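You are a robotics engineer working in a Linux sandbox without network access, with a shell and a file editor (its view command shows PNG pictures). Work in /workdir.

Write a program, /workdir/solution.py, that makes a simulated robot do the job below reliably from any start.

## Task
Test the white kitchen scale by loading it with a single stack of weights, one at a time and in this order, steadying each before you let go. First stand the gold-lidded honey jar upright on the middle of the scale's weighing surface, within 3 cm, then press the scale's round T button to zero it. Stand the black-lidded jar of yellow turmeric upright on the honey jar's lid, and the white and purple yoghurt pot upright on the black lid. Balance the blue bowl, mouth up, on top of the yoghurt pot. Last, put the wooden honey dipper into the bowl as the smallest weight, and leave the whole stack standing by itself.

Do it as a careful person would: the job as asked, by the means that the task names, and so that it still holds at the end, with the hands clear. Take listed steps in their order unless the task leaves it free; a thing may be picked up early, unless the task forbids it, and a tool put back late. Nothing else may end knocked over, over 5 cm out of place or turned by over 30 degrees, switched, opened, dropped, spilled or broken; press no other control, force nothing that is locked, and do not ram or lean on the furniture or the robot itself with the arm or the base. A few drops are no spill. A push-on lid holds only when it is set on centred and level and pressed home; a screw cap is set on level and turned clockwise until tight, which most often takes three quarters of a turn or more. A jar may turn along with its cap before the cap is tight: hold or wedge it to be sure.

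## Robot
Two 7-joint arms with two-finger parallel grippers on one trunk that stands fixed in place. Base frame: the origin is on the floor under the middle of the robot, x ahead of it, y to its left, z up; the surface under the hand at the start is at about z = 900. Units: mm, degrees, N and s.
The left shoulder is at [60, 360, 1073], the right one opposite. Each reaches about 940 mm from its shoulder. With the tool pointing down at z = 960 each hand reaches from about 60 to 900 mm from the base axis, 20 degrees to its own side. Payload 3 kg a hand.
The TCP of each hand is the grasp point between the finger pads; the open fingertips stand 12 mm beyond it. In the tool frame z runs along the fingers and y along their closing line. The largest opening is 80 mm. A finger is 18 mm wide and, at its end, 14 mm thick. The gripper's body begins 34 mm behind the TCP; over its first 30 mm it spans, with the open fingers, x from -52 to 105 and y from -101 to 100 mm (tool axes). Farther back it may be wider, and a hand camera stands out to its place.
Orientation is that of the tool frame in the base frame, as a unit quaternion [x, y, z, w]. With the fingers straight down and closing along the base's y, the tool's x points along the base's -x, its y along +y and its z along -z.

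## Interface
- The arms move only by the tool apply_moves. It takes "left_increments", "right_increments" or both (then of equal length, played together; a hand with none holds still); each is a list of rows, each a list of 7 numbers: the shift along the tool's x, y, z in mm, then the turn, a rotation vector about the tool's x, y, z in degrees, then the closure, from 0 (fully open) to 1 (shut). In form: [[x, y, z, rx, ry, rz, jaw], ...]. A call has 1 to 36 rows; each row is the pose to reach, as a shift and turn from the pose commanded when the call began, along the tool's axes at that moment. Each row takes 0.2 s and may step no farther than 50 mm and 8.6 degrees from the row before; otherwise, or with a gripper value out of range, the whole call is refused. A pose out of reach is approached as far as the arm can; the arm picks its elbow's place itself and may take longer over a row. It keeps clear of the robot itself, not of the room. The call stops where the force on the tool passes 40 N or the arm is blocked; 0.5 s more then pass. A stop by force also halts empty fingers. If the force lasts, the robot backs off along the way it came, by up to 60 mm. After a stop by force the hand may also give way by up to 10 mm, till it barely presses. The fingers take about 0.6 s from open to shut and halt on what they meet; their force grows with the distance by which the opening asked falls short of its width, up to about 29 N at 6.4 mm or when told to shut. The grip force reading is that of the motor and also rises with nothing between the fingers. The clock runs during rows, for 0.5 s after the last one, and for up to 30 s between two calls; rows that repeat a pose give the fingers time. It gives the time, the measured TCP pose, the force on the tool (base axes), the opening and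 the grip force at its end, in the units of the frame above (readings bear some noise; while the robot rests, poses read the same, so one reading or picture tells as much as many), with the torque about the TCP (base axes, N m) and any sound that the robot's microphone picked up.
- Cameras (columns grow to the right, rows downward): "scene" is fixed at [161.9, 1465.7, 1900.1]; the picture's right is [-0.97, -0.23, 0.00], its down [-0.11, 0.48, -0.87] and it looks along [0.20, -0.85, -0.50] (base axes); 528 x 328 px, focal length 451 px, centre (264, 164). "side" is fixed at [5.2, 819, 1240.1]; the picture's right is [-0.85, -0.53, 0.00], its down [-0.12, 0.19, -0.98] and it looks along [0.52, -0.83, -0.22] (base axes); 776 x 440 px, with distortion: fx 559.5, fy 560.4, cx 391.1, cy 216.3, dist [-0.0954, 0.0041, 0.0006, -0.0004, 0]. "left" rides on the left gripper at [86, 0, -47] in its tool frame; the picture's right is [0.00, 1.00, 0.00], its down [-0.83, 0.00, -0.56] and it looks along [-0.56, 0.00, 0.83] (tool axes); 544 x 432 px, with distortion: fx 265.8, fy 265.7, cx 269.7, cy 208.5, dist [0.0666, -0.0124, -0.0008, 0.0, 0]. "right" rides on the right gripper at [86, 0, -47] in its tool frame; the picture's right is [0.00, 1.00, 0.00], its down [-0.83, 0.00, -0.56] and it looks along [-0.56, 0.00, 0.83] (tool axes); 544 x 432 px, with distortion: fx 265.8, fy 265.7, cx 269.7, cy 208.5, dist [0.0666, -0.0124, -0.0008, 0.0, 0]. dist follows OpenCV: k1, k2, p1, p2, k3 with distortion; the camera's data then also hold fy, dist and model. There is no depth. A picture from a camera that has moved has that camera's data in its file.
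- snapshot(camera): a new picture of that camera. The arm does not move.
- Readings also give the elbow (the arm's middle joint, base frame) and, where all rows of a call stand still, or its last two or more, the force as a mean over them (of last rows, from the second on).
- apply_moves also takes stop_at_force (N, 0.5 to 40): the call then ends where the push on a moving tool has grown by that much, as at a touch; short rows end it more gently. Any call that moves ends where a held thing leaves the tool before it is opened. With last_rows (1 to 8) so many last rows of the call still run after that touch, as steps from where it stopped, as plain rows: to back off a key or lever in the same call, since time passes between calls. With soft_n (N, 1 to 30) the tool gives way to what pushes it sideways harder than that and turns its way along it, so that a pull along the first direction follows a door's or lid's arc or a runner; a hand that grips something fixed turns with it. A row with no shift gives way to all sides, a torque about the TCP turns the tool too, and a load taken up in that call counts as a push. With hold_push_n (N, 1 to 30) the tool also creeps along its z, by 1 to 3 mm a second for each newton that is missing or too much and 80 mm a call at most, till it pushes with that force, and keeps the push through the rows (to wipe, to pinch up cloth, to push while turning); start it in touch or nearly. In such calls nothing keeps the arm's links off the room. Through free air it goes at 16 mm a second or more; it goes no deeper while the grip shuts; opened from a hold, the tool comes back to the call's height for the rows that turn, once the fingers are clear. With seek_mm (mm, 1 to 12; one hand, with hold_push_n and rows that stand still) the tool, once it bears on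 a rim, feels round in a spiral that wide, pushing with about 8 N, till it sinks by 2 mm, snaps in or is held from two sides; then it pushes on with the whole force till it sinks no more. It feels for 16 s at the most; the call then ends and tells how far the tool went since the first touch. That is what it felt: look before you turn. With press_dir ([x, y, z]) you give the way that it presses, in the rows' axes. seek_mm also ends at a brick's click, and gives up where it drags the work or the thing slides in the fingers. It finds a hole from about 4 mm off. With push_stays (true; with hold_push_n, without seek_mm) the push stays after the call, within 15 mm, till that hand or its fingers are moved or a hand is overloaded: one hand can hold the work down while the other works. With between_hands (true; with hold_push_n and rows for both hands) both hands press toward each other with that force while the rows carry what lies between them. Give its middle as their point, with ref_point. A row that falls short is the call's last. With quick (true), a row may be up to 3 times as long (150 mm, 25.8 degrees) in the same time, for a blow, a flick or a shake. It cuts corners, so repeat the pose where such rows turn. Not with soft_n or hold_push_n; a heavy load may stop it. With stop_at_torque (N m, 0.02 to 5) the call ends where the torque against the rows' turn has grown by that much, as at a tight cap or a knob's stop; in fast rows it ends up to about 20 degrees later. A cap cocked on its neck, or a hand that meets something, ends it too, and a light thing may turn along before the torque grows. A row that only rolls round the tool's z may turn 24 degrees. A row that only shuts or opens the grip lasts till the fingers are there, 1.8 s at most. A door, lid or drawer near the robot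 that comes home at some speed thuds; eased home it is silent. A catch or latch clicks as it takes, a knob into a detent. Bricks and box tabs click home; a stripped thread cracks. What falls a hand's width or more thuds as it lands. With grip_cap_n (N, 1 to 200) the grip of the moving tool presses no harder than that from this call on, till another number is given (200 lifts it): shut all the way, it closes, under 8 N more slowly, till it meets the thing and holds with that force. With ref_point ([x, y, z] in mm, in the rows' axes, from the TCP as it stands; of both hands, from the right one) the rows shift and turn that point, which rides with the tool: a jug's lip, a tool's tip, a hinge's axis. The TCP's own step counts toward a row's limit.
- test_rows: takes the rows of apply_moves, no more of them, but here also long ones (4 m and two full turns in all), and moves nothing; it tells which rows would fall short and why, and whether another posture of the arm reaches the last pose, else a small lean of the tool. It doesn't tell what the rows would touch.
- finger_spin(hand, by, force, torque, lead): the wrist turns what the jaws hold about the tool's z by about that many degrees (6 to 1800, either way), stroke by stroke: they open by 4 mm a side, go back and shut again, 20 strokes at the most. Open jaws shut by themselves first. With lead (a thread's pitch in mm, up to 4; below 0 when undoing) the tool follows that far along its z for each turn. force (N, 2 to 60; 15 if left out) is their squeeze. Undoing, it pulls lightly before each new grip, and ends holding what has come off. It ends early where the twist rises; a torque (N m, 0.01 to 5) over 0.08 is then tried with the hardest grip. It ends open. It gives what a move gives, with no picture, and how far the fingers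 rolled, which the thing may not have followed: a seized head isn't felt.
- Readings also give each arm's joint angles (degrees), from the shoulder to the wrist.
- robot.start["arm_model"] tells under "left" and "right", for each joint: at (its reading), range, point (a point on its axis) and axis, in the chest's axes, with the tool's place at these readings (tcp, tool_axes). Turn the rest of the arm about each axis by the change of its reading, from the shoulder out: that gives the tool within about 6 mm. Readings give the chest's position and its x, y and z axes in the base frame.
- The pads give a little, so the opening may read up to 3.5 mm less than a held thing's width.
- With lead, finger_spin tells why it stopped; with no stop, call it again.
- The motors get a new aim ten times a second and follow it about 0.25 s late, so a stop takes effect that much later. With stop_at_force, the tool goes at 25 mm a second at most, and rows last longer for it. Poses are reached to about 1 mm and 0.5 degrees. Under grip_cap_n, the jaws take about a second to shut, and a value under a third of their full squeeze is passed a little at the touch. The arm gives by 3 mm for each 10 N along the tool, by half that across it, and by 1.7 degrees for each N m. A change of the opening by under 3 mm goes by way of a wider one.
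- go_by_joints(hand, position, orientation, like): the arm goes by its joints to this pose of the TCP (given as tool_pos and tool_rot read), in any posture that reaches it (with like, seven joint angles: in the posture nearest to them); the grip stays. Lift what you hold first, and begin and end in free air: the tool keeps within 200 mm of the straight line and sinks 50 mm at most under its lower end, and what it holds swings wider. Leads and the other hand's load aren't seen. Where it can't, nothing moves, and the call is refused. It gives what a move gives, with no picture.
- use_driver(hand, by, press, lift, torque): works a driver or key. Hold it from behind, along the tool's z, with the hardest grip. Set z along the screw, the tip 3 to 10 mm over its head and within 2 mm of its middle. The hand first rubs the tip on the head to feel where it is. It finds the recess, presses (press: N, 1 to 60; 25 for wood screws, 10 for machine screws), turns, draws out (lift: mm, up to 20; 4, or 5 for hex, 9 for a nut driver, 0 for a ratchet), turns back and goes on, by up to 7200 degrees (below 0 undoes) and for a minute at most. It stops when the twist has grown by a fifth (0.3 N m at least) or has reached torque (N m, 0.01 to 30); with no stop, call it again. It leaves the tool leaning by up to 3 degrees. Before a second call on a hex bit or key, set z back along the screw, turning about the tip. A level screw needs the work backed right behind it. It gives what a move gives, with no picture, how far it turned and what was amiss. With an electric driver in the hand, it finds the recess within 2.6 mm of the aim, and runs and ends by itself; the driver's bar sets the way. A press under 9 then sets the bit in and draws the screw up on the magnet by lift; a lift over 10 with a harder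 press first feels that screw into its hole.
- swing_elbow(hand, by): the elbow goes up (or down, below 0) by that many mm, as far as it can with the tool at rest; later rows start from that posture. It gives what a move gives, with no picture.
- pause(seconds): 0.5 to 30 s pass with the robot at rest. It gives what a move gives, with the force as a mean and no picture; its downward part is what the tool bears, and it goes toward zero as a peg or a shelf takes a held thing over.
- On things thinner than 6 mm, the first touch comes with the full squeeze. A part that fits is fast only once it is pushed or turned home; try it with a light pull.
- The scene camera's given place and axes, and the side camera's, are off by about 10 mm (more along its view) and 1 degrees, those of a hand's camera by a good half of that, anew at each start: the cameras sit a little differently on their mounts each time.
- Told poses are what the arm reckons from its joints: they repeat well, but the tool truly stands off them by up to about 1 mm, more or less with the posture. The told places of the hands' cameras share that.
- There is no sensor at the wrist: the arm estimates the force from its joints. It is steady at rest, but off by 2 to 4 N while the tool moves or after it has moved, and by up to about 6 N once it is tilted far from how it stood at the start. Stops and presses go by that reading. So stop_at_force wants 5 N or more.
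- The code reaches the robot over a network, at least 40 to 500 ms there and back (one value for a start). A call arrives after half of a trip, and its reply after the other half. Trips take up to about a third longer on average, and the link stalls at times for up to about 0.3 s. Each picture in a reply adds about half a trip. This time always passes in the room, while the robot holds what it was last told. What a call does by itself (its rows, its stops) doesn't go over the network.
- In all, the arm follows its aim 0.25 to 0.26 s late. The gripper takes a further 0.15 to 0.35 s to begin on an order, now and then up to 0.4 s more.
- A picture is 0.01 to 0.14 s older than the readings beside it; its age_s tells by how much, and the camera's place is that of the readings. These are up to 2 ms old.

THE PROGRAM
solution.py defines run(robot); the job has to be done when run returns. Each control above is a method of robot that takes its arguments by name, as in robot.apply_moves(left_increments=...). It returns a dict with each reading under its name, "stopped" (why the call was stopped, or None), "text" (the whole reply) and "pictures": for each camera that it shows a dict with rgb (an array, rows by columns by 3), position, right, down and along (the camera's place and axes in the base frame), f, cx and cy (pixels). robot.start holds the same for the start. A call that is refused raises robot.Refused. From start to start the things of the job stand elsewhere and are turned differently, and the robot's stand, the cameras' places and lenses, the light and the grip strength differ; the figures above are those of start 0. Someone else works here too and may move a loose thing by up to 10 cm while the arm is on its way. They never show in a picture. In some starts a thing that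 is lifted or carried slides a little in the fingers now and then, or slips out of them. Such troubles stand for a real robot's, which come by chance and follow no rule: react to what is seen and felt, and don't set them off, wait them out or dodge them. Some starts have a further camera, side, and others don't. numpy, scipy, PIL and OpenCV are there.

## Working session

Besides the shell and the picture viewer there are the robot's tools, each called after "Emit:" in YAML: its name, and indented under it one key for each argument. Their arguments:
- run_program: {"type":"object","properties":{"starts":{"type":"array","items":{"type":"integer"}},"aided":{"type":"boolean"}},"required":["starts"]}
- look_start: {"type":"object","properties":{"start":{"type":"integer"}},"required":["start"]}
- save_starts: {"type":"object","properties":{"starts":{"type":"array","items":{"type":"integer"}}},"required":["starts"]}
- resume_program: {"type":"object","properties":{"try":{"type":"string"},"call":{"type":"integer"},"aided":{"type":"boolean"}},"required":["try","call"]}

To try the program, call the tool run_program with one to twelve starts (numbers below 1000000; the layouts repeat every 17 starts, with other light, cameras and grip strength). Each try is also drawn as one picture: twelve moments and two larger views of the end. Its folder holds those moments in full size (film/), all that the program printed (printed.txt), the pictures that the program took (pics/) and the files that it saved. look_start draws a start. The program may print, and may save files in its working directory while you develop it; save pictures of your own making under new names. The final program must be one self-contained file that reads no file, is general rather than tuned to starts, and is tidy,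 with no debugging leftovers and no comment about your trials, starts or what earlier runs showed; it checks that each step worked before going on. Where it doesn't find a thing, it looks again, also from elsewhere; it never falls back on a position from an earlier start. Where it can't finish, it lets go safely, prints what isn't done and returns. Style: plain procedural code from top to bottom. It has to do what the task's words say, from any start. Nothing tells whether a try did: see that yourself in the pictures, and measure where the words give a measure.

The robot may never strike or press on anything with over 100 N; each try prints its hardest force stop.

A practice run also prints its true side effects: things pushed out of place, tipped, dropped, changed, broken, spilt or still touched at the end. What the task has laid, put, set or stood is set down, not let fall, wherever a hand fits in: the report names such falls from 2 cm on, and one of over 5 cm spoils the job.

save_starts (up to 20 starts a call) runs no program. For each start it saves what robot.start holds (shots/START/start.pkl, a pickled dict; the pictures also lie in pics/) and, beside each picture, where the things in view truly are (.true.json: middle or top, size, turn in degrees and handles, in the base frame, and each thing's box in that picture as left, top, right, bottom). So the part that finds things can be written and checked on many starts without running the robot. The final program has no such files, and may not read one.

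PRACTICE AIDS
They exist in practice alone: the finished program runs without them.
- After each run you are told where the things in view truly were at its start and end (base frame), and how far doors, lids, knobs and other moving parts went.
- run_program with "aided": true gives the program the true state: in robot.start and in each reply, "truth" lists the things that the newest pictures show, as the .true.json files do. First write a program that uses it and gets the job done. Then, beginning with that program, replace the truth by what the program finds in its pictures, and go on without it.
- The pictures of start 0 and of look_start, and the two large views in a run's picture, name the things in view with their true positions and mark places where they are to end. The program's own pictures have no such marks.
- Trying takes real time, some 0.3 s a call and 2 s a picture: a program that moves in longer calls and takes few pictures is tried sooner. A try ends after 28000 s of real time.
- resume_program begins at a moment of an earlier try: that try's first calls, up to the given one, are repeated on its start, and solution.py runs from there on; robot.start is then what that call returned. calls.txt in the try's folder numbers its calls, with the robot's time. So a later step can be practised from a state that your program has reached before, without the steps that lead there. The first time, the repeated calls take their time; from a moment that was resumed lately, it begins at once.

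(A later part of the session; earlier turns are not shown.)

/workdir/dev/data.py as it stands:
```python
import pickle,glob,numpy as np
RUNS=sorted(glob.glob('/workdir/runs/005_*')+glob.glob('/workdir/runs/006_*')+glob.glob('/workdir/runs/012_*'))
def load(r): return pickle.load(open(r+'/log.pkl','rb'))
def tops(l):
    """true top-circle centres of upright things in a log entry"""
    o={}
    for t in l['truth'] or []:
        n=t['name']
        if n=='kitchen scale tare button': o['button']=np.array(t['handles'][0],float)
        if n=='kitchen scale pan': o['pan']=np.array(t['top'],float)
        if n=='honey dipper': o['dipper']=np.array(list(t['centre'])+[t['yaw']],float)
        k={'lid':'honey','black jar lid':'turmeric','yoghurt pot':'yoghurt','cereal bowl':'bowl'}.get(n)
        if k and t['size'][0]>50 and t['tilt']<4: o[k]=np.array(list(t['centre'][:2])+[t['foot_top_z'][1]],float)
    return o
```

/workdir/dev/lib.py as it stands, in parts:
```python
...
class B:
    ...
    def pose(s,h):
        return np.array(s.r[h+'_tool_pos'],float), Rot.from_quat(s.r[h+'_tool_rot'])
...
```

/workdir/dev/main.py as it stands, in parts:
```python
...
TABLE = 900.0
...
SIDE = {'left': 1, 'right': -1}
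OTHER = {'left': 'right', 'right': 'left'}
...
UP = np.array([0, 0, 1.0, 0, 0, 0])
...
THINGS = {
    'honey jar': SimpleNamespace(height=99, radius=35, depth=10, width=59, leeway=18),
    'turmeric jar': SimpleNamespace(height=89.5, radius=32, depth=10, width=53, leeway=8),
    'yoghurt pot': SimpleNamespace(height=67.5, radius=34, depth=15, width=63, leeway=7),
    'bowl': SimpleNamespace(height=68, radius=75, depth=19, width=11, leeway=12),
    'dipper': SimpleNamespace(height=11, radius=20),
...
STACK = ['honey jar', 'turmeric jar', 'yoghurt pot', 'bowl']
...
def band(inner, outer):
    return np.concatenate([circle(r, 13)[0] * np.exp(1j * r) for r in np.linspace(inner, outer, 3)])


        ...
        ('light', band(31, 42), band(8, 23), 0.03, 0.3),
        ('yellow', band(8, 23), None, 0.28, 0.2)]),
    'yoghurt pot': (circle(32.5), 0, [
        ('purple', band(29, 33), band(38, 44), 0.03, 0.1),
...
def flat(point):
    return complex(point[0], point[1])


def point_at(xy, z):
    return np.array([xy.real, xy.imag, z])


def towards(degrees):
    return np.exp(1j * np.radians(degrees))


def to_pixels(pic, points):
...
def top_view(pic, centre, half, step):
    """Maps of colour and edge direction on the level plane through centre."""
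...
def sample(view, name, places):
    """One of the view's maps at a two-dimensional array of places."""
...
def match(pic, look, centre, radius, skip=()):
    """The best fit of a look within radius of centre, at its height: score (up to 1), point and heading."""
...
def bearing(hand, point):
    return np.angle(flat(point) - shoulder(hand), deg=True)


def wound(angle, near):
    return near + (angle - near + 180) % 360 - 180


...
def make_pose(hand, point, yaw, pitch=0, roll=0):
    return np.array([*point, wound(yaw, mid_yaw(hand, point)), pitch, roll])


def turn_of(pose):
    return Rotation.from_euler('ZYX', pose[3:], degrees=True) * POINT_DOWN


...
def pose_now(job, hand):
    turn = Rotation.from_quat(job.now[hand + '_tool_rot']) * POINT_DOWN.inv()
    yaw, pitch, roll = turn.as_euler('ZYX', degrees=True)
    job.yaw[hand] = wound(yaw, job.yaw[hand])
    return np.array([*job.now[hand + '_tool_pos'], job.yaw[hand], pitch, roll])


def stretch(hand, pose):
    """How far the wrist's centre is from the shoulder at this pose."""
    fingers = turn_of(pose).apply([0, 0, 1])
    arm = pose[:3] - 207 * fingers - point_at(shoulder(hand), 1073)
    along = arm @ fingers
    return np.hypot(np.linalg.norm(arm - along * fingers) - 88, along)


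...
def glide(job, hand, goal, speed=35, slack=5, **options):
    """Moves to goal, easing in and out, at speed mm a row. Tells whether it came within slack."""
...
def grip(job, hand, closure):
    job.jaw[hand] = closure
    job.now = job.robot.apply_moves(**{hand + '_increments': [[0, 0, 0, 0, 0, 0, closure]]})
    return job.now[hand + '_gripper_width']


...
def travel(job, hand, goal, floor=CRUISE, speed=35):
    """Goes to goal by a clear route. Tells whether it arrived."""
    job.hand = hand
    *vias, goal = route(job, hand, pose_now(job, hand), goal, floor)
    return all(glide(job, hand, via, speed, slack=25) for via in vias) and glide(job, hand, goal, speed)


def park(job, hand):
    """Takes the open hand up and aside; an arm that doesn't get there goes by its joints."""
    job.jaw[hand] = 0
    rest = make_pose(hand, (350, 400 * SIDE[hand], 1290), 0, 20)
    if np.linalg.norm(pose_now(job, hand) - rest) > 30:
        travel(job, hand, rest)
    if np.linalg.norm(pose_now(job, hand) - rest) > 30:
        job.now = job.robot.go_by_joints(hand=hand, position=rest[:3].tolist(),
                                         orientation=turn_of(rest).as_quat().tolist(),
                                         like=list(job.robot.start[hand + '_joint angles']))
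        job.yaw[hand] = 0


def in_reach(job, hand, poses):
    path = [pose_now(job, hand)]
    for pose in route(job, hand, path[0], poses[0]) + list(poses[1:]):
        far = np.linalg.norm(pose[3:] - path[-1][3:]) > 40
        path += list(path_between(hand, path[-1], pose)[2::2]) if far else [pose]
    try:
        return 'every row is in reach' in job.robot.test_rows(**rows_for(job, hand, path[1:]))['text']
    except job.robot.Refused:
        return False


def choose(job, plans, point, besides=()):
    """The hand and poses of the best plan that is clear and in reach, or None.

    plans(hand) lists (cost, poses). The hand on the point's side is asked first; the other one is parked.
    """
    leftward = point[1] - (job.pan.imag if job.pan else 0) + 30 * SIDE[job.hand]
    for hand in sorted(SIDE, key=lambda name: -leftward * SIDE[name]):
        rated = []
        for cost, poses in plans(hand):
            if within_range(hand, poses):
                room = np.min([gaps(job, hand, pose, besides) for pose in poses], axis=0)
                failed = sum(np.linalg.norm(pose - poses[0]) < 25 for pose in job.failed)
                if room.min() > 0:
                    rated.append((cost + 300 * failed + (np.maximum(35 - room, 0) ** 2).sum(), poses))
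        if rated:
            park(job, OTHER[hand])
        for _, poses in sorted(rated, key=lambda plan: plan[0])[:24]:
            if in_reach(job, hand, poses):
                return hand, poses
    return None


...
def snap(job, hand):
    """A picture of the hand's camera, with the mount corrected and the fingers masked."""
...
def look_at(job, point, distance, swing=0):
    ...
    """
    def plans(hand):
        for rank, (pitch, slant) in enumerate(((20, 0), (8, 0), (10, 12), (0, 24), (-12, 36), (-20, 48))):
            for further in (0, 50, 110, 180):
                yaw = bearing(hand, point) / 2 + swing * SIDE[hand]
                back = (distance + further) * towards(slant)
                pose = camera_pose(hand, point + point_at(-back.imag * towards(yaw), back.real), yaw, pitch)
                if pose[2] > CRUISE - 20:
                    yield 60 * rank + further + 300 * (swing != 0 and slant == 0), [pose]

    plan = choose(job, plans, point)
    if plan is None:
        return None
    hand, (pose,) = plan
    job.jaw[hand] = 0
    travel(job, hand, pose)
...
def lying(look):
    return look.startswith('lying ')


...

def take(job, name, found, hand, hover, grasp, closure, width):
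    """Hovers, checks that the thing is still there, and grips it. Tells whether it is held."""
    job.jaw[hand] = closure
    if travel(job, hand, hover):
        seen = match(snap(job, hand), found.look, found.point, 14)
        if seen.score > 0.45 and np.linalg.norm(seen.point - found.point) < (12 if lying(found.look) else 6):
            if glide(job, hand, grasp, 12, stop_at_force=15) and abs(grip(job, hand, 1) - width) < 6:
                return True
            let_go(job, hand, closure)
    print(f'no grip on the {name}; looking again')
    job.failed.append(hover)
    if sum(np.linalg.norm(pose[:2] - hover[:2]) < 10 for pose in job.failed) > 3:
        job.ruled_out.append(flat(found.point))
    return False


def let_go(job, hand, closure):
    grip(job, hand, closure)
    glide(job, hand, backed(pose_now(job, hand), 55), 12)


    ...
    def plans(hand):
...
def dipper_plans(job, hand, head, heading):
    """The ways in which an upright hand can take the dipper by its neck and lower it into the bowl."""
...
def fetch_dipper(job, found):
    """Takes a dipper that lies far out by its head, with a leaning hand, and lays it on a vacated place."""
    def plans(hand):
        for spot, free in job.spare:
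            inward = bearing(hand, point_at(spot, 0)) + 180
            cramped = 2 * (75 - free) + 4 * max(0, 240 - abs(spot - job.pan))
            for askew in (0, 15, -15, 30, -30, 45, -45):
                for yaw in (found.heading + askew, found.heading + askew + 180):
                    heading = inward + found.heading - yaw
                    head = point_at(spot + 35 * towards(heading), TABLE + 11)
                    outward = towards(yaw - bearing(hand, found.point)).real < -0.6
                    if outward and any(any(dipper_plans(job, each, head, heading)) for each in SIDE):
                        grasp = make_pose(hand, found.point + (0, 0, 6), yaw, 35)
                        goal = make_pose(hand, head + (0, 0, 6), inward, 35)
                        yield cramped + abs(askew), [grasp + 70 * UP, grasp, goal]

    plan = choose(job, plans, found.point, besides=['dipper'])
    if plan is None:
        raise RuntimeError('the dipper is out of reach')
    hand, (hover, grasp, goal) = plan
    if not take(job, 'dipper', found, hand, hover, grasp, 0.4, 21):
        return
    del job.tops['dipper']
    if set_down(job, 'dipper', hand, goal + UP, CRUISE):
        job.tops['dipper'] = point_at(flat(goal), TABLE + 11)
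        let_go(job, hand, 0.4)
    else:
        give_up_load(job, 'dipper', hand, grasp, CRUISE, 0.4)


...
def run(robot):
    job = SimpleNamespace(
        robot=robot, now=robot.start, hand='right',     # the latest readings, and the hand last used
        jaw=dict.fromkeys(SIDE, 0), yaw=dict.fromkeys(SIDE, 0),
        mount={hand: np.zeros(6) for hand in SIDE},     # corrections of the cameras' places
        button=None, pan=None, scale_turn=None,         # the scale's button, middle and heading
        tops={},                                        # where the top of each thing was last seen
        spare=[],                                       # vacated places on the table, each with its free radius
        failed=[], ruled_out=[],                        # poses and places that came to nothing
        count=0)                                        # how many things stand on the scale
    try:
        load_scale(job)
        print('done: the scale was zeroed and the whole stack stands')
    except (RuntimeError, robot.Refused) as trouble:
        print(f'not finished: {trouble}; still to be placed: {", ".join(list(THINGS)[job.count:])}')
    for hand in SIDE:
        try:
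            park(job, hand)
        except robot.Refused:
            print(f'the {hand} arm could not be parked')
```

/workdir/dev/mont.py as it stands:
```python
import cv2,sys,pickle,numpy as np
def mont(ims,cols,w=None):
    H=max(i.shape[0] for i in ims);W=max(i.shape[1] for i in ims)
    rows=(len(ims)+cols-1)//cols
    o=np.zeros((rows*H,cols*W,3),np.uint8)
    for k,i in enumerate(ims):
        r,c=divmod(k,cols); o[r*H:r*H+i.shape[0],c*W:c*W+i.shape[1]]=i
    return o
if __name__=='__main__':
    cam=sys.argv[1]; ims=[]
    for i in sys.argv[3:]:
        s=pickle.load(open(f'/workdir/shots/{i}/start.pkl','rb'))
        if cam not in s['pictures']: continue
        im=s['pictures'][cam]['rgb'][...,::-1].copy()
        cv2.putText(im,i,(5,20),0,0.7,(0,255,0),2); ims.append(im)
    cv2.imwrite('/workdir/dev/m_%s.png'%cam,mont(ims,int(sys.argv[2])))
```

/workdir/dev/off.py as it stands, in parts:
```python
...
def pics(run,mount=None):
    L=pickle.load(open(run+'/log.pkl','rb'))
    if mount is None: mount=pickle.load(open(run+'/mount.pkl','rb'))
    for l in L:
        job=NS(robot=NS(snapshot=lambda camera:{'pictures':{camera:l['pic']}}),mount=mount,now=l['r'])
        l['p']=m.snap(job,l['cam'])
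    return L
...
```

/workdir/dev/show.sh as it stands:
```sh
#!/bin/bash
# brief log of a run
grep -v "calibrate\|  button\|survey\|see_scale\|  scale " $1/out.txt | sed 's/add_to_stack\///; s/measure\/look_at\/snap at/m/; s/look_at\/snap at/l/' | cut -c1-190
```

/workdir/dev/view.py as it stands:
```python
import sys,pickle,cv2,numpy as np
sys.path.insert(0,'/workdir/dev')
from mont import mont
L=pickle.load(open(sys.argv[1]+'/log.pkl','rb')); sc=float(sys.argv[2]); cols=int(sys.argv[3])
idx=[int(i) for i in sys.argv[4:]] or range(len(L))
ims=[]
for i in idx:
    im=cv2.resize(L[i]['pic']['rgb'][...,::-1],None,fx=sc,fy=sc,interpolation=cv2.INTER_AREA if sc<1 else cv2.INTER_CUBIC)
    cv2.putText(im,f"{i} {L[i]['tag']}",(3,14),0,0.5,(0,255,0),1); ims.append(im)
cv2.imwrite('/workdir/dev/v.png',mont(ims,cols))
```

```bash
cd /workdir; r=$(ls -d runs/* | tail -1); echo $r; dev/show.sh $r | sed -n '22,110p'
```

```text
runs/019_start120
[82] set_down/travel/<genexpr>/glide right [ 347.2 -353.6 1094.2] w 0.0 F [-0.2, 0.0, -2.3] stopped in row 8 (right hand): the held thing left the tool; the commanded pose is now the measure
the honey jar slipped out of the fingers
[83] stack_on/give_up_load/let_go/grip right [ 347.4 -353.8 1094.3] w 80.1 F [-0.8, 0.2, -1.7]  
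[87] snap #25 right count_stack/m [ 547.6   73.6 1133.7]
      honey jar 0.00 [ 489.5   46.9 1017. ]  err [141.5 408.9]
[90] snap #26 right count_stack/m [ 524.3   37.  1141.8]
      honey jar 0.00 [ 486.    51.7 1017. ]  err [138.  413.7]
[93] snap #27 right search/m [ 412.5 -352.8 1116.6]
      honey jar 0.95 [ 348.3 -361.8  999. ]  err [0.3 0.2]
      lying honey jar 0.20 [ 344.9 -394.5  935. ] 101 err [ -3.1 -32.5]
[97] snap #28 right stack_on/take/snap at [ 347.9 -360.5 1039.2]
      honey jar 0.83 [ 348.4 -361.4  999. ]  err [0.4 0.6]
[99] stack_on/take/grip right [ 349.  -362.4  989.2] w 58.1 F [-0.1, 0.1, -0.3]  
[103] stack_on/set_down/touch_down/glide right [ 488.8   49.2 1006.8] w 58.1 F [0.7, 0.5, -4.0] touch 
[106] stack_on/let_go/grip right [ 488.7   49.3 1006.8] w 80.1 F [0.9, 1.1, -1.3]  
[111] snap #29 right count_stack/m [ 548.5   73.6 1133.9]
      honey jar 0.93 [ 488.3   49.  1017. ]  err [ 1.3 -1. ]
the honey jar stands 0.9 mm off centre
[116] zero_scale/grip right [ 444.4   19.9 1106.5] w 0.0 F [0.4, -0.2, -0.9]  
[119] zero_scale/touch_down/glide right [384.3  -5.3 930.9] w 0.0 F [0.9, 0.5, 2.9] touch click
[128] snap #32 left search/m [ 623.4  230.8 1106.2]
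      turmeric jar 0.29 [599.7 129.3 989.5]  err [  17.7 -119.7] tilt 90
      lying turmeric jar 0.86 [584.3 248.5 932. ] 125 err [ 2.3 -0.5] tilt 90
[131] snap #33 left search/m [ 649.3  241.3 1098.1]
      turmeric jar 0.35 [593.  164.6 989.5]  err [ 11.  -84.4] tilt 90
      lying turmeric jar 0.81 [582.8 248.3 932. ] 125 err [ 0.8 -0.7] tilt 90
the turmeric jar lies on its side; standing it up
[135] snap #34 left stand_up/take/snap at [567. 269. 997.]
      lying turmeric jar 0.00 [582.8 248.3 932. ] -0 err [ 0.8 -0.7] tilt 90
no grip on the turmeric jar; looking again
[139] snap #35 left search/m [ 648.   242.6 1106.5]
      turmeric jar 0.29 [593.  163.5 989.5]  err [ 11.  -85.5] tilt 90
      lying turmeric jar 0.81 [582.8 248.  932. ] 126 err [ 0.8 -1. ] tilt 90
the turmeric jar lies on its side; standing it up
[143] snap #36 left stand_up/take/snap at [567.9 269.4 996.7]
      lying turmeric jar 0.00 [582.8 243.  932. ] 5 err [ 0.8 -6. ] tilt 90
no grip on the turmeric jar; looking again
[147] snap #37 left search/m [ 647.3  241.5 1105. ]
      turmeric jar 0.31 [592.3 159.  989.5]  err [ 10.3 -90. ] tilt 90
      lying turmeric jar 0.79 [583.3 248.2 932. ] 125 err [ 1.3 -0.8] tilt 90
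the turmeric jar lies on its side; standing it up
[151] snap #38 left stand_up/take/snap at [568.1 269.4 997. ]
      lying turmeric jar 0.00 [583.3 248.2 932. ] -0 err [ 1.3 -0.8] tilt 90
no grip on the turmeric jar; looking again
[155] snap #39 left search/m [ 647.6  241.1 1106.1]
      turmeric jar 0.34 [579.4 168.5 989.5]  err [ -2.6 -80.5] tilt 90
      lying turmeric jar 0.74 [583.5 248.5 932. ] 126 err [ 1.5 -0.5] tilt 90
the turmeric jar lies on its side; standing it up
[159] snap #40 left stand_up/take/snap at [568.1 269.6 996.3]
      lying turmeric jar 0.00 [583.5 248.5 932. ] -0 err [ 1.5 -0.5] tilt 90
no grip on the turmeric jar; looking again
[163] snap #41 left search/m [ 647.6  241.5 1106.4]
      turmeric jar 0.37 [577.8 170.5 989.5]  err [ -4.2 -78.5] tilt 90
      lying turmeric jar 0.23 [605.  262.1 932. ] 102 err [23.  13.1] tilt 90
[166] snap #42 left search/m [ 614.   269.3 1114.2]
      turmeric jar 0.35 [564.6 373.6 989.5]  err [-17.4 124.6] tilt 90
      lying turmeric jar 0.27 [603.5 261.  932. ] 106 err [21.5 12. ] tilt 90
[169] snap #43 left locate/search/l [ 648.   242.4 1156.1]
      turmeric jar 0.42 [565.1 409.3 989.5]  err [-16.9 160.3] tilt 90
      lying turmeric jar 0.35 [733.5 150.  932. ] 155 err [151.5 -99. ] tilt 90
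[172] snap #44 left locate/search/l [ 670.   279.6 1250. ]
      turmeric jar 0.73 [806.6  31.4 989.5]  err [ 224.6 -217.6] tilt 90
      lying turmeric jar 0.44 [860.4 125.6 932. ] -3 err [ 278.4 -123.4] tilt 90
[175] snap #45 left search/m [ 790.2   36.2 1115. ]
      turmeric jar 0.55 [814.8  51.3 989.5]  err [ 232.8 -197.7] tilt 90
      lying turmeric jar 0.07 [814.4  66.3 932. ] 149 err [ 232.4 -182.7] tilt 90
[178] snap #46 left search/m [ 797.2   54.1 1115.2]
      turmeric jar 0.51 [794.9  39.  989.5]  err [ 212.9 -210. ] tilt 90
      lying turmeric jar 0.11 [858.5  74.9 932. ] -34 err [ 276.5 -174.1] tilt 90
[181] snap #47 left search/m [ 778.    43.3 1115.4]
      turmeric jar 0.59 [803.8  38.1 989.5]  err [ 221.8 -210.9] tilt 90
      lying turmeric jar 0.08 [821.9  49.5 932. ] 178 err [ 239.9 -199.5] tilt 90
[184] snap #48 left search/m [ 755.7   17.9 1101. ]
      turmeric jar 0.25 [796.1  67.1 989.5]  err [ 214.1 -181.9] tilt 90
      lying turmeric jar 0.17 [742.   55.4 932. ] -141 err [ 160.  -193.6] tilt 90
      turmeric jar 0.52 [757.9  93.9 989.5]  err [ 175.9 -155.1] tilt 90
      lying turmeric jar 0.44 [860.4 125.6 932. ] -3 err [ 278.4 -123.4] tilt 90
[187] snap #49 left search/m [ 740.5   96.9 1116.1]
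      turmeric jar 0.40 [796.4  47.3 989.5]  err [ 214.4 -201.7] tilt 90
      lying turmeric jar 0.26 [787.  131.5 932. ] 66 err [ 205.  -117.5] tilt 90
[190] snap #50 left search/m [ 765.1   98.2 1116.1]
      turmeric jar 0.55 [798.7  42.8 989.5]  err [ 216.7 -206.2] tilt 90
      lying turmeric jar 0.01 [723.4  86.2 932. ] 175 err [ 141.4 -162.8] tilt 90
[193] snap #51 left search/m [ 760.7   22.5 1101.7]
      turmeric jar 0.22 [796.2  65.4 989.5]  err [ 214.2 -183.6] tilt 90
      lying turmeric jar 0.16 [825.2 104.8 932. ] -179 err [ 243.2 -144.2] tilt 90
[196] snap #52 left locate/search/l [ 493.2  271.3 1246.6]
      turmeric jar 0.49 [730.8  91.5 989.5]  err [ 148.8 -157.5] tilt 90
      lying turmeric jar 0.64 [487.9  44.8 932. ] 106 err [ -94.1 -204.2] tilt 90
```

```bash
cd /workdir; python3 dev/view.py runs/019_start120 0.6 4 34 44 45 47; python3 - <<'E'
import sys; sys.path.insert(0,'/workdir/dev')
from off import *
import data
mt=pickle.load(open('runs/017_start120/mount.pkl','rb'))
L=pics('runs/019_start120',mt)
def vals(p,c):
    v=m.top_view(p,c,60,2); at=np.array([m.flat(c)])
    return [m.sample(v,n,at[:,None]+m.band(8,23)).mean() for n in('red','yellow','purple')]+[m.sample(v,'light',at[:,None]+m.band(8,23)).std()]
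for i in (44,45,46,47,50):
    f=m.match(L[i]['p'],'turmeric jar',np.array([800,40,989.5]),50); print(i,round(f.score,2),np.array(vals(L[i]['p'],f.point)))
M=pickle.load(open('dev/mounts.pkl','rb')); V=[]
for r in data.RUNS+sorted(glob.glob('/workdir/runs/01[567]*')):
    mt={h:M[(r,h)] for h in('left','right')} if (r,'left') in M else pickle.load(open(r+'/mount.pkl','rb'))
    for l in pickle.load(open(r+'/log.pkl','rb')):
        if l['cam'] not in('left','right'): continue
        t=data.tops(l)
        if 'turmeric' not in t or (t['turmeric'][2]>1050 and t.get('yoghurt',[0,0,0])[2]>1100): continue
        p=m.snap(NS(robot=NS(snapshot=lambda camera:{'pictures':{camera:l['pic']}}),mount=mt,now=l['r'],yaw={'left':0,'right':0}),l['cam'])
        c=t['turmeric']; u=m.to_pixels(p,c)
        if not(60<u[0]<484 and 50<u[1]<260): continue
        V.append(vals(p,c))
print(len(V),np.percentile(V,[0,5,50,95,100],axis=0))
E
```

```text
Traceback (most recent call last):
  File "<stdin>", line 5, in <module>
  File "/workdir/dev/off.py", line 13, in pics
    l['p']=m.snap(job,l['cam'])
           ~~~~~~^^^^^^^^^^^^^^
  File "/workdir/dev/main.py", line 413, in snap
    pose, half = pose_now(job, hand), job.now[hand + '_gripper_width'] / 2
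                 ~~~~~~~~^^^^^^^^^^^
  File "/workdir/dev/main.py", line 263, in pose_now
    job.yaw[hand] = wound(yaw, job.yaw[hand])
                               ^^^^^^^
AttributeError: 'types.SimpleNamespace' object has no attribute 'yaw'
```

View /workdir/dev/v.png

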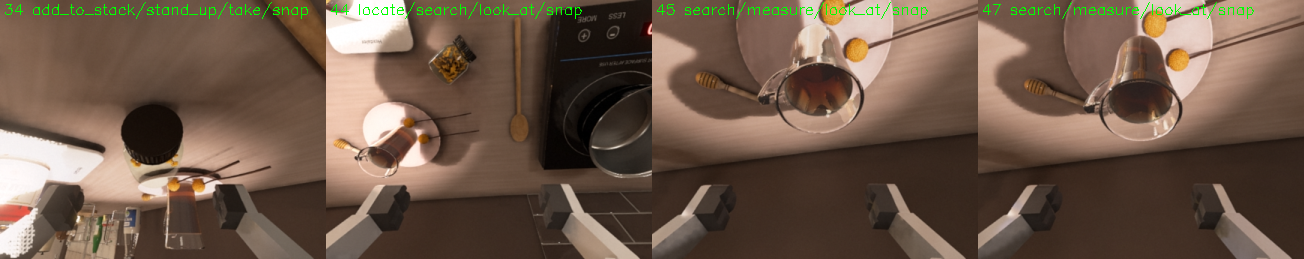

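```bash
cd /workdir; sed -i "s/mount=mount,now=l\['r'\])/mount=mount,now=l['r'],yaw={'left':0,'right':0})/" dev/off.py; python3 - <<'E'
import sys; sys.path.insert(0,'/workdir/dev')
from off import *
import data
mt=pickle.load(open('runs/017_start120/mount.pkl','rb'))
L=pics('runs/019_start120',mt)
def vals(p,c):
    v=m.top_view(p,c,60,2); at=np.array([m.flat(c)])
    return [m.sample(v,n,at[:,None]+m.band(8,23)).mean() for n in('red','yellow','purple')]+[m.sample(v,'red',at[:,None]+m.band(8,23)).mean()-m.sample(v,'red',at[:,None]+m.band(31,42)).mean()]
for i in (44,45,46,47,50):
    f=m.match(L[i]['p'],'turmeric jar',np.array([800,40,989.5]),50); print(i,round(f.score,2),np.array(vals(L[i]['p'],f.point)))
del L
M=pickle.load(open('dev/mounts.pkl','rb')); V=[]
for r in data.RUNS+sorted(glob.glob('/workdir/runs/01[567]*')):
    mt={h:M[(r,h)] for h in('left','right')} if (r,'left') in M else pickle.load(open(r+'/mount.pkl','rb'))
    for l in pickle.load(open(r+'/log.pkl','rb')):
        if l['cam'] not in('left','right'): continue
        t=data.tops(l)
        if 'turmeric' not in t or (t['turmeric'][2]>1050 and t.get('yoghurt',[0,0,0])[2]>1100): continue
        p=m.snap(NS(robot=NS(snapshot=lambda camera:{'pictures':{camera:l['pic']}}),mount=mt,now=l['r'],yaw={'left':0,'right':0}),l['cam'])
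        c=t['turmeric']; u=m.to_pixels(p,c)
        if not(60<u[0]<484 and 50<u[1]<260): continue
        V.append(vals(p,c))
print(len(V),np.percentile(V,[0,5,50,95,99,100],axis=0))
E
```

```text
44 0.73 [ 0.3   0.12 -0.12  0.1 ]
45 0.54 [ 0.35  0.14 -0.14  0.12]
46 0.52 [ 0.28  0.07 -0.07  0.07]
47 0.59 [ 0.26  0.09 -0.09  0.05]
50 0.55 [ 0.23  0.08 -0.08  0.02]
182 [[ 0.06  0.02 -0.16 -0.09]
 [ 0.1   0.06 -0.15 -0.07]
 [ 0.16  0.1  -0.1  -0.01]
 [ 0.23  0.15 -0.06  0.12]
 [ 0.26  0.16 -0.05  0.15]
 [ 0.27  0.16 -0.02  0.17]]
```

```bash
cd /workdir; python3 - <<'E'
s=open('dev/main.py').read()
def rep(a,b,n=1):
    global s
    assert s.count(a)==n,(a,s.count(a)); s=s.replace(a,b)
rep("""        ('yellow', band(8, 23), None, 0.28, 0.2)]),
""","""        ('yellow', band(8, 23), None, 0.28, 0.2),
        ('red', band(8, 23), None, 0.37, 0.25)]),
""")
a=s.index('def take('); b=s.index('def let_go')
s=s[:a]+'''def still_there(job, hand, found):
    """Whether the hovering hand sees the thing where it was. A lying one can't be judged from there."""
    if lying(found.look):
        return True
    seen = match(snap(job, hand), found.look, found.point, 14)
    return seen.score > 0.45 and np.linalg.norm(seen.point - found.point) < 6


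def take(job, name, found, hand, hover, grasp, closure, width):
    """Hovers over the thing and grips it. Tells whether it is held."""
    job.jaw[hand] = closure
    if travel(job, hand, hover) and still_there(job, hand, found):
        if glide(job, hand, grasp, 12, stop_at_force=15) and abs(grip(job, hand, 1) - width) < 6:
            return True
        let_go(job, hand, closure)
    print(f'no grip on the {name}; looking again')
    job.failed.append(hover)
    if sum(np.linalg.norm(pose[:2] - hover[:2]) < 10 for pose in job.failed) > 3:
        job.ruled_out.append(flat(found.point))
    return False


'''+s[b:]
open('dev/main.py','w').write(s)
E
```

```text
(no output)
```

Emit:
resume_program:
  try: "runs/017_start120"
  call: 166
  aided: true

```text
start 120: the program ran to its end; ended at 633 s after 237 calls; force stops 0; side effects: none; picture: runs/020_start120/film.png
truly, at the start (base frame, mm): honey jar middle [337.0, -388.0, 948.0], turned 175.0 degrees; kitchen scale pan top [488.0, 50.0, 918.0], turned -90.0 degrees; turmeric jar middle [617.0, 196.0, 943.0], turned -144.0 degrees; lid middle [337.0, -388.0, 992.0], turned 175.0 degrees; yoghurt pot middle [369.0, 286.0, 934.0], turned -123.0 degrees; black jar lid middle [617.0, 196.0, 982.0], turned -144.0 degrees; cereal bowl middle [550.0, -183.0, 934.0], turned -90.0 degrees; honey dipper middle [827.0, -98.0, 908.0], turned -132.0 degrees; glass mug middle [698.0, -450.0, 961.0], turned -125.0 degrees; tea strainer middle [565.0, -450.0, 924.0], turned 82.0 degrees; lid middle [920.0, -440.0, 1085.0], turned -100.0 degrees; cooktop plus key middle [578.0, 476.0, 958.0], slid to -0.0 (shut 0.0, open 2.0); wooden spoon middle [680.0, 365.0, 908.0], turned 2.0 degrees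; cooktop minus key middle [578.0, 527.0, 958.0], slid to -0.0 (shut 0.0, open 2.0); glass milk bottle middle [920.0, -440.0, 994.0], turned -100.0 degrees; glass mug middle [790.0, 38.0, 969.0], turned -90.0 degrees
truly, at the end (base frame, mm): honey jar middle [488.0, 51.0, 966.0], turned 174.0 degrees; kitchen scale pan top [488.0, 50.0, 918.0], turned -90.0 degrees; kitchen scale tare button middle [384.0, -5.0, 919.0], slid to -0.0 (shut 0.0, open 2.0); turmeric jar middle [487.0, 48.0, 1060.0], turned -63.0 degrees; lid middle [488.0, 51.0, 1010.0], turned 174.0 degrees; yoghurt pot middle [488.0, 51.0, 1141.0], turned 8.0 degrees; black jar lid middle [487.0, 48.0, 1099.0], turned -63.0 degrees; cereal bowl middle [490.0, 57.0, 1208.0], turned -86.0 degrees; honey dipper middle [827.0, -98.0, 908.0], turned -132.0 degrees; cooktop plus key middle [578.0, 476.0, 958.0], slid to -0.0 (shut 0.0, open 2.0); cooktop minus key middle [578.0, 527.0, 958.0], slid to -0.0 (shut 0.0, open 2.0); tea strainer middle [565.0, -450.0, 924.0], turned 82.0 degrees; teaspoon middle [350.0, -600.0, 907.0], turned -90.0 degrees
truly, parts that move: cooktop plus key slides from 0 (shut) to 2 (open) mm: -0 at the start, -0 to -0 on the way, -0 at the end; cooktop minus key slides from 0 (shut) to 2 (open) mm: -0 at the start, -0 to -0 on the way, -0 at the end; kitchen scale tare button slides from 0 (shut) to 2 (open) mm: -0 at the start, -0 to 1.5 on the way, -0 at the end; top drawer unit drawer slides from 0 (shut) to 475 (open) mm: 0 at the start, 0 to 0 on the way, 0 at the end; tea cupboard drawer slides from 0 (shut) to 475 (open) mm: 0 at the start, 0 to 0 on the way, 0 at the end; second drawer unit drawer slides from 0 (shut) to 475 (open) mm: 0 at the start, 0 to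 0 on the way, 0 at the end
```

```bash
cd /workdir; r=$(ls -d runs/* | tail -1); echo $r; dev/show.sh $r | sed -n '/turmeric/,$p' | head -90
```

```text
runs/020_start120
      turmeric jar 0.27 [600.  137.7 989.5]  err [  18.  -111.3] tilt 90
      lying turmeric jar 0.86 [583.9 248.  932. ] 125 err [ 1.9 -1. ] tilt 90
[112] snap #28 left search/m [ 647.8  241.2 1098.8]
      turmeric jar 0.29 [619.4 142.9 989.5]  err [  37.4 -106.1] tilt 90
      lying turmeric jar 0.78 [583.3 248.3 932. ] 126 err [ 1.3 -0.7] tilt 90
the turmeric jar lies on its side; standing it up
[117] stand_up/take/grip left [583.8 248.8 931.6] w 53.6 F [-3.5, 2.0, -2.7]  
[125] stand_up/touch_down/glide left [605.2 216.9 981.5] w 53.6 F [-0.6, -0.4, 0.7] touch 
[126] stand_up/let_go/grip left [605.2 216.9 981.5] w 79.6 F [-1.0, 0.2, 0.2]  
[127] SHORT left [ 651.   239.  1002.4   26.    67.7    0.2] -> [ 643.9  240.  1002.1   26.    67.7    0.2]
[131] snap #29 left search/m [ 669.2  209.  1104.6]
      turmeric jar 0.63 [606.9 216.8 989.5]  err [0.9 1.8]
      lying turmeric jar 0.00 [604.7 219.4 932. ] 2 err [-1.3  4.4]
[135] snap #30 left stack_on/take/still_there/snap at [ 606.7  217.  1029.4]
      turmeric jar 0.94 [607.5 216.3 989.5]  err [1.5 1.3]
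[137] stack_on/take/grip left [607.2 217.3 979.6] w 53.7 F [-1.6, 1.2, -2.6]  
[141] stack_on/set_down/touch_down/glide left [ 489.6   49.5 1097.2] w 53.7 F [1.4, 0.2, -1.8] touch 
[144] stack_on/let_go/grip left [ 489.4   49.5 1097.1] w 79.7 F [-0.1, 0.9, -0.4]  
[148] snap #31 left count_stack/m [ 550.5   29.9 1223.8]
      turmeric jar 0.94 [ 489.1   48.9 1106.5]  err [1.1 0.9]
the turmeric jar stands 0.7 mm off centre
[152] snap #32 right locate/search/l [ 494.2 -273.2 1246.5]
      yoghurt pot 0.00 [ 430.8 -282.6  967.5]  err [  38.8 -541.6] tilt 83
      lying yoghurt pot 0.29 [433.7 -39.1 934. ] -87 err [  41.7 -298.1] tilt 83
[156] snap #33 left locate/search/l [ 494.2  273.6 1246.2]
      yoghurt pot 0.00 [428.6 283.9 967.5]  err [36.6 24.9] tilt 83
      lying yoghurt pot 0.81 [407.9 239.6 934. ] -53 err [ 15.9 -19.4] tilt 83
[159] snap #34 left search/m [ 471.8  228.3 1084. ]
      yoghurt pot 0.00 [408.5 235.6 967.5]  err [ 16.5 -23.4] tilt 83
      lying yoghurt pot 0.81 [407.7 240.8 934. ] -52 err [ 15.7 -18.2] tilt 83
the yoghurt pot lies on its side; standing it up
[160] test x1 stand_up/choose/in_reach: row 11, 12, 13, 14 (row 11: the arm would meet the robot's body; short by 2.0 mm and 4.0 degrees; no c
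[167] stand_up/take/grip left [407.6 241.3 934.3] w 66.8 F [-1.3, 2.7, 1.5]  
[175] stand_up/touch_down/glide left [391.6 262.4 960.8] w 66.8 F [0.4, 1.3, -1.1] touch 
[176] stand_up/let_go/grip left [391.6 262.3 960.8] w 80.1 F [0.5, 0.5, -1.2]  
[182] snap #35 left search/m [ 455.5  252.3 1084. ]
      yoghurt pot 0.97 [393.8 268.6 967.5]  err [-0.2 -0.4]
      lying yoghurt pot 0.48 [371.1 256.1 934. ] -170 err [-22.9 -12.9]
[186] snap #36 left stack_on/take/still_there/snap at [ 392.8  268.7 1007.7]
      yoghurt pot 0.89 [397.9 267.6 967.5]  err [ 3.9 -1.4]
[188] stack_on/take/grip left [394.1 268.8 952.6] w 62.2 F [-1.4, 1.2, -0.5]  
[192] stack_on/set_down/touch_down/glide left [ 489.2   49.3 1165. ] w 62.6 F [-1.2, 1.1, 1.0] touch 
[193] stack_on/set_down/touch_down/glide left [ 489.3   49.3 1165. ] w 62.6 F [-0.8, 1.2, 1.1] touch 
[196] stack_on/let_go/grip left [ 489.2   49.2 1165. ] w 79.6 F [-1.6, 0.6, 0.7]  
[200] snap #37 left count_stack/m [ 563.8   24.3 1305.4]
      yoghurt pot 0.96 [ 489.    54.2 1174. ]  err [0.  2.2]
the yoghurt pot stands 5.4 mm off centre
[204] snap #38 right search/m [ 604.8 -163.7 1174. ]
      bowl 0.89 [ 549.2 -184.   968. ]  err [-0.8 -1. ]
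[208] snap #39 right stack_on/take/still_there/snap at [ 508.5 -269.4 1015. ]
      bowl 0.81 [ 551.9 -182.3  968. ]  err [1.9 0.7]
[210] stack_on/take/grip right [ 519.6 -248.   948.2] w 11.1 F [-0.3, 1.4, -1.5]  
[216] stack_on/let_go/grip right [ 459.    -9.9 1222.8] w 36.0 F [0.0, -0.1, -0.9]  
[220] snap #40 right count_stack/m [ 473.1   47.5 1368.1]
      bowl 0.95 [ 490.6   58.  1242. ]  err [0.6 1. ]
the bowl stands 4.1 mm off centre
[224] snap #41 right search/m [ 778.7 -120.7 1082.1]
      dipper 0.80 [ 800.7 -127.3  911. ] -131 err [-0.9 -1.1]
[225] test x1 add_dipper/fetch_dipper/choose/in_reach:  row 6, 7, 8, 9 (row 6: joint 3, 7 at its end (1 is at the shoulder); short by 3.0 mm and 23.0 degrees
[234] test x10 add_dipper/fetch_dipper/choose/in_reach:  row 6, 7, 8, 9 (row 6: joint 3, 7 at its end (1 is at the shoulder); short by 2.0 mm and 7.0 degrees;
not finished: the dipper is out of reach; still to be placed: dipper
clock 632.8 cpu 18.460745718
```

```bash
cd /workdir; grep -n "dipper" runs/014_start120/out.txt | tail -14 | cut -c1-220; python3 - <<'E'
import pickle,numpy as np
np.set_printoptions(precision=0,suppress=True,linewidth=200)
for r,ix in (('020_start120',(3,19,22,23,26,38,39,40,41)),('014_start120',range(-9,0)),('014_start100',(37,38,39,40,41))):
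    L=pickle.load(open(f'runs/{r}/log.pkl','rb')); print(r)
    for i in ix:
        l=L[i]; print(' ',i,l['cam'],l['tag'][-32:],np.array(l['r']['right_tool_pos']),np.array(l['r']['right_joint angles']),np.array(l['r']['right_elbow']))
s=pickle.load(open('shots/120/start.pkl','rb'))
print([j['range'] for j in s['arm_model']['right']['joints']] if 'joints' in s['arm_model']['right'] else s['arm_model']['right'])
E
```

```text
96:      dipper 0.82 [ 801.3 -127.5  911. ] -131 err [-0.3 -1.3]
97:[164] snap #39 right add_dipper/fetch_dipper/take/snap at [ 800.9 -127.5  986.2]
98:      dipper 0.90 [ 799.4 -129.1  911. ] -132 err [-2.1 -2.9]
99:[166] add_dipper/fetch_dipper/take/grip right [ 801.9 -127.6  917.7] w 21.1 F [0.4, 0.4, -2.6]  
100:[172] add_dipper/fetch_dipper/let_go/grip right [ 517.2 -195.7  917.1] w 48.1 F [-1.3, 0.1, -4.1]  
102:      dipper 0.71 [ 519.1 -196.9  911. ] -159 err [ 0.8 -0.9]
103:[183] snap #41 right add_dipper/take/snap at [ 546.4 -187.8  978.7]
104:      dipper 0.72 [ 518.  -196.3  911. ] -160 err [-0.2 -0.3]
105:[185] add_dipper/take/grip right [ 546.1 -186.4  913.5] w 8.2 F [0.7, 0.6, -0.3]  
106:[190] add_dipper/let_go/grip right [ 484.7   47.2 1218.5] w 22.3 F [1.3, 0.5, -1.4]  
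109:[198] snap #43 right dipper_in_bowl/look_at/snap at [ 483.1   50.5 1351.1]
110:      dipper in bowl 0.58 [ 461.2   23.4 1206. ] -134 err [ 1.1 -0.7]
020_start120
  3 right survey/snap [ 560. -299. 1294.] [  1.   1.   6.  82.   1. 109.   6.] [ 149. -351. 1387.]
  19 right ind_scale/see_scale/look_at/snap [ 444.   21. 1106.] [18. 10. 27. 99.  2. 90. 21.] [ 172. -285. 1371.]
  22 right search/measure/look_at/snap [ 410. -361. 1115.] [-40. -29.  34. 134.  12.  91. -14.] [  16. -264. 1382.]
  23 right stack_on/take/still_there/snap [ 348. -354. 1039.] [-29. -54.  29. 164.  25.  69. -20.] [-107. -221. 1317.]
  26 right ero_scale/see_scale/look_at/snap [ 443.   20. 1105.] [-18.  23.  71.  99. -11.  92.  32.] [ 224. -332. 1354.]
  38 right search/measure/look_at/snap [ 605. -164. 1174.] [-20.  26.  52.  76. -14. 107.  20.] [ 255. -362. 1335.]
  39 right stack_on/take/still_there/snap [ 508. -269. 1015.] [-38. -21.  45. 146.  46.  48.  -0.] [  49. -277. 1389.]
  40 right count_stack/measure/look_at/snap [ 473.   48. 1368.] [-64. -15.  95.  73.  13.  94.  13.] [  93. -242. 1376.]
  41 right search/measure/look_at/snap [ 779. -121. 1082.] [-136.  -57.  120.   48.   46.   93.   -5.] [ 316. -211. 1212.]
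014_start120
  -9 right search/measure/look_at/snap [ 606. -164. 1174.] [  5.  19.  17.  76.  -1. 105.  12.] [ 235. -320. 1346.]
  -8 right add_to_stack/stack_on/take/snap [ 509. -269. 1016.] [ -2. -16.  10. 147.  32.  41.   9.] [  54. -346. 1399.]
  -7 right count_stack/measure/look_at/snap [ 473.   44. 1368.] [10.  4. 38. 74. -8. 93. 25.] [ 135. -295. 1384.]
  -6 right search/measure/look_at/snap [ 777. -121. 1083.] [  5.  46.  26.  52. -18.  86.  16.] [ 334. -299. 1240.]
  -5 right dd_dipper/fetch_dipper/take/snap [ 801. -128.  986.] [ -32.   55.   60.   91.  -42.   31. -196.] [ 338. -448. 1220.]
  -4 right search/measure/look_at/snap [ 580. -184. 1077.] [-115.  -20.  125.   98.   16.   91.   -3.] [ 185. -248. 1353.]
  -3 right add_dipper/take/snap [ 546. -188.  979.] [-98.  -3. 117. 132.   4.  47.  -4.] [ 140. -315. 1386.]
  -2 right count_stack/measure/look_at/snap [ 473.   43. 1368.] [-86.  -4. 128.  74.  -1.  92.  22.] [ 119. -282. 1385.]
  -1 right dipper_in_bowl/look_at/snap [ 483.   50. 1351.] [-86.  -6. 128.  76.   0.  90.  21.] [ 119. -274. 1383.]
014_start100
  37 left locate/search/look_at/snap [ 350. -399. 1290.] [ -3. -31.  -2. 114.  -3. 117.  -5.] [ -31. -358. 1387.]
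  38 right locate/search/look_at/snap [ 669. -281. 1250.] [  4.  22.   5.  61.  -2. 108.   5.] [ 253. -340. 1336.]
  39 right search/measure/look_at/snap [ 848. -186. 1056.] [  1.  43.  15.  63.   2.  58. -38.] [ 334. -335. 1249.]
  40 right dd_dipper/fetch_dipper/take/snap [ 902. -125.  988.] [ -11.   67.   49.   53.  -29.   44. -209.] [ 378. -357. 1149.]
  41 right search/measure/look_at/snap [ 681. -182. 1077.] [-132.  -44.  126.   66.   31.  105.   -9.] [ 280. -216. 1267.]
{'at': [5.82, 4.56, 4.28, 89.0, -0.39, 86.46, 10.19], 'range': [[-164.0, 164.0], [-99.0, 99.0], [-164.0, 164.0], [6.0, 174.0], [-164.0, 164.0], [-33.0, 179.0], [-209.0, 119.0]], 'point': [[60.0, -360.0, 0.0], [60.0, -360.0, 0.0], [85.0, -357.5, 315.0], [166.0, -343.0, 308.5], [548.4, -275.4, 367.0], [548.4, -275.4, 367.0], [635.0, -260.0, 260.0]], 'axis': [[0.0, 0.0, 1.0], [-0.1013, 0.9949, 0.0], [0.0792, 0.0081, 0.9968], [-0.1751, 0.9845, 0.0059], [0.9826, 0.1751, -0.0618], [-0.1755, 0.9845, -0.0008], [0.0, -0.0009, -1.0]], 'slides': [False, False, False, False, False, False, False], 'tcp': [635.0, -260.1, 160.0], 'tool_axes': [[-1.0, 0.0015, 0.0], [0.0015, 1.0, -0.0009], [0.0, -0.0009, -1.0]]}
```

```bash
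cd /workdir; python3 - <<'E'
import sys; sys.path.insert(0,'dev'); import main as m, numpy as np
for pan in (438+50j,488+50j,488+100j,538,538+50j,588-50j,588+50j,588+100j):
    d=pan+339-148j; head=d+38*m.towards(-132); neck=head-29*m.towards(-132)
    print(pan,'neck',[round(m.stretch('right',np.r_[m.point_at(neck,913.5),48,p,0])) for p in (0,-8,-15)],
     'head near',[round(m.stretch('right',np.r_[m.point_at(head,917),48,p,0])) for p in (0,-10,-15,-20,-24)],
     'near+roll',[round(m.stretch('right',np.r_[m.point_at(head,917),48,-20,r])) for r in (-10,10)],
     'flip',[round(m.stretch('right',np.r_[m.point_at(head,917),228,p,0])) for p in (20,35)])
E
```

```text
(438+50j) neck [669, 644, 623] head near [644, 613, 598, 585, 575] near+roll [570, 604] flip [585, 552]
(488+50j) neck [716, 691, 671] head near [691, 661, 646, 633, 624] near+roll [618, 652] flip [633, 601]
(488+100j) neck [733, 708, 687] head near [708, 676, 661, 648, 638] near+roll [634, 665] flip [648, 614]
538 neck [750, 726, 707] head near [726, 697, 684, 671, 662] near+roll [653, 692] flip [671, 640]
(538+50j) neck [764, 739, 719] head near [739, 709, 695, 682, 672] near+roll [666, 701] flip [682, 649]
(588-50j) neck [788, 766, 747] head near [766, 738, 725, 713, 705] near+roll [694, 737] flip [713, 684]
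(588+50j) neck [811, 787, 767] head near [787, 757, 743, 730, 721] near+roll [714, 750] flip [730, 698]
(588+100j) neck [827, 802, 781] head near [802, 771, 756, 743, 733] near+roll [728, 761] flip [743, 710]
```

```bash
cd /workdir; python3 - <<'E'
s=open('dev/main.py').read()
def rep(a,b,n=1):
    global s
    assert s.count(a)==n,(a,s.count(a)); s=s.replace(a,b)
a=s.index('def park('); b=s.index('def in_reach')
s=s[:a]+'''def twisted(job, hand):
    """Whether the first and third joints have wound up against each other, which costs reach."""
    joints = job.now[hand + '_joint angles']
    return abs(joints[0] - joints[2]) > 130


def park(job, hand):
    """Takes the open hand up and aside. An arm that is twisted or doesn't get there goes by its joints."""
    job.jaw[hand] = 0
    rest = make_pose(hand, (350, 400 * SIDE[hand], 1290), 0, 20)
    if np.linalg.norm(pose_now(job, hand) - rest) > 30:
        travel(job, hand, rest)
    astray = np.linalg.norm(pose_now(job, hand) - rest) > 30
    if astray or twisted(job, hand):
        try:
            job.now = job.robot.go_by_joints(hand=hand, position=rest[:3].tolist(), like=[0, -30, 0, 115, 0, 115, 0],
                                             orientation=turn_of(rest).as_quat().tolist())
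            job.yaw[hand] = 0
        except job.robot.Refused:
            if astray:
                raise RuntimeError(f'the {hand} arm could not be parked') from None


'''+s[b:]
rep('''        if rated:
            park(job, OTHER[hand])
''','''        if rated:
            park(job, OTHER[hand])
            if twisted(job, hand):
                park(job, hand)
''')
rep('''        except robot.Refused:
            print(f'the {hand} arm could not be parked')
''','''        except (RuntimeError, robot.Refused) as trouble:
            print(trouble)
''')
a=s.index('    def plans(hand):\n        for spot, free'); b=s.index("    plan = choose(job, plans, found.point, besides=['dipper'])")
s=s[:a]+'''    def plans(hand):
        outward = wound(2 * found.heading, 2 * bearing(hand, found.point)) / 2
        for spot, free in job.spare:
            cramped = 2 * (75 - free) + 4 * max(0, 240 - abs(spot - job.pan))
            for cost, flip, pitch in ((0, 0, -15), (30, 0, -20), (100, 180, 35)):
                for askew in (0, 15, -15, 30, -30, 45, -45):
                    turn = bearing(hand, point_at(spot, 0)) - outward - askew
                    head = point_at(spot + 35 * towards(found.heading + turn), TABLE + 11)
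                    if any(any(dipper_plans(job, each, head, found.heading + turn)) for each in SIDE):
                        grasp = make_pose(hand, found.point + (0, 0, 6), outward + askew + flip, pitch)
                        goal = make_pose(hand, head + (0, 0, 6), grasp[3] + turn, pitch)
                        yield cost + cramped + 8 * abs(askew), [grasp + 70 * UP, grasp, goal]

'''+s[b:]
open('dev/main.py','w').write(s)
E
cat > dev/cont.py <<'E'
"""continue from a moment at which `count` things already stand"""
import sys,pickle; sys.path.insert(0,'/workdir/dev')
import numpy as np, main as m, wrap
def make(count,pan,mount=None,tops={},spare=(),stack=None):
    def find_scale(job,hint):
        if mount: job.mount=pickle.load(open(mount,'rb'))
        job.pan=pan; job.button=pan-m.BUTTON_TO_PAN; job.scale_turn=1+0j; z=m.PAN
        for n in m.STACK[:count]:
            z+=m.THINGS[n].height; job.tops[n]=m.point_at(stack or pan,z)
        for n,xy in tops.items(): job.tops[n]=m.point_at(xy,m.TABLE+m.THINGS[n].height)
        job.spare=list(spare); job.count=count
    m.survey=lambda job:None; m.find_scale=find_scale
    return wrap.run
E
cat > solution.py <<'E'
import sys; sys.path.insert(0,'/workdir/dev')
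import cont
run=cont.make(4,488+50j,'/workdir/runs/017_start120/mount.pkl',{'dipper':801-127j},[(550-183j,75)],490+57j)
E
tail -n 22 runs/020_start120/calls.txt | tr '\n' ';'
```

```text
382 615.0 s apply_moves;383 617.1 s apply_moves;384 617.2 s test_rows;385 620.0 s apply_moves;386 620.1 s snapshot;387 620.3 s test_rows;388 623.5 s apply_moves;389 626.1 s apply_moves;390 626.2 s snapshot;391 626.6 s test_rows;392 626.7 s test_rows;393 626.8 s test_rows;394 626.9 s test_rows;395 627.1 s test_rows;396 627.2 s test_rows;397 627.3 s test_rows;398 627.4 s test_rows;399 627.5 s test_rows;400 627.6 s test_rows;401 627.7 s test_rows;402 627.8 s test_rows;403 632.8 s apply_moves;
```

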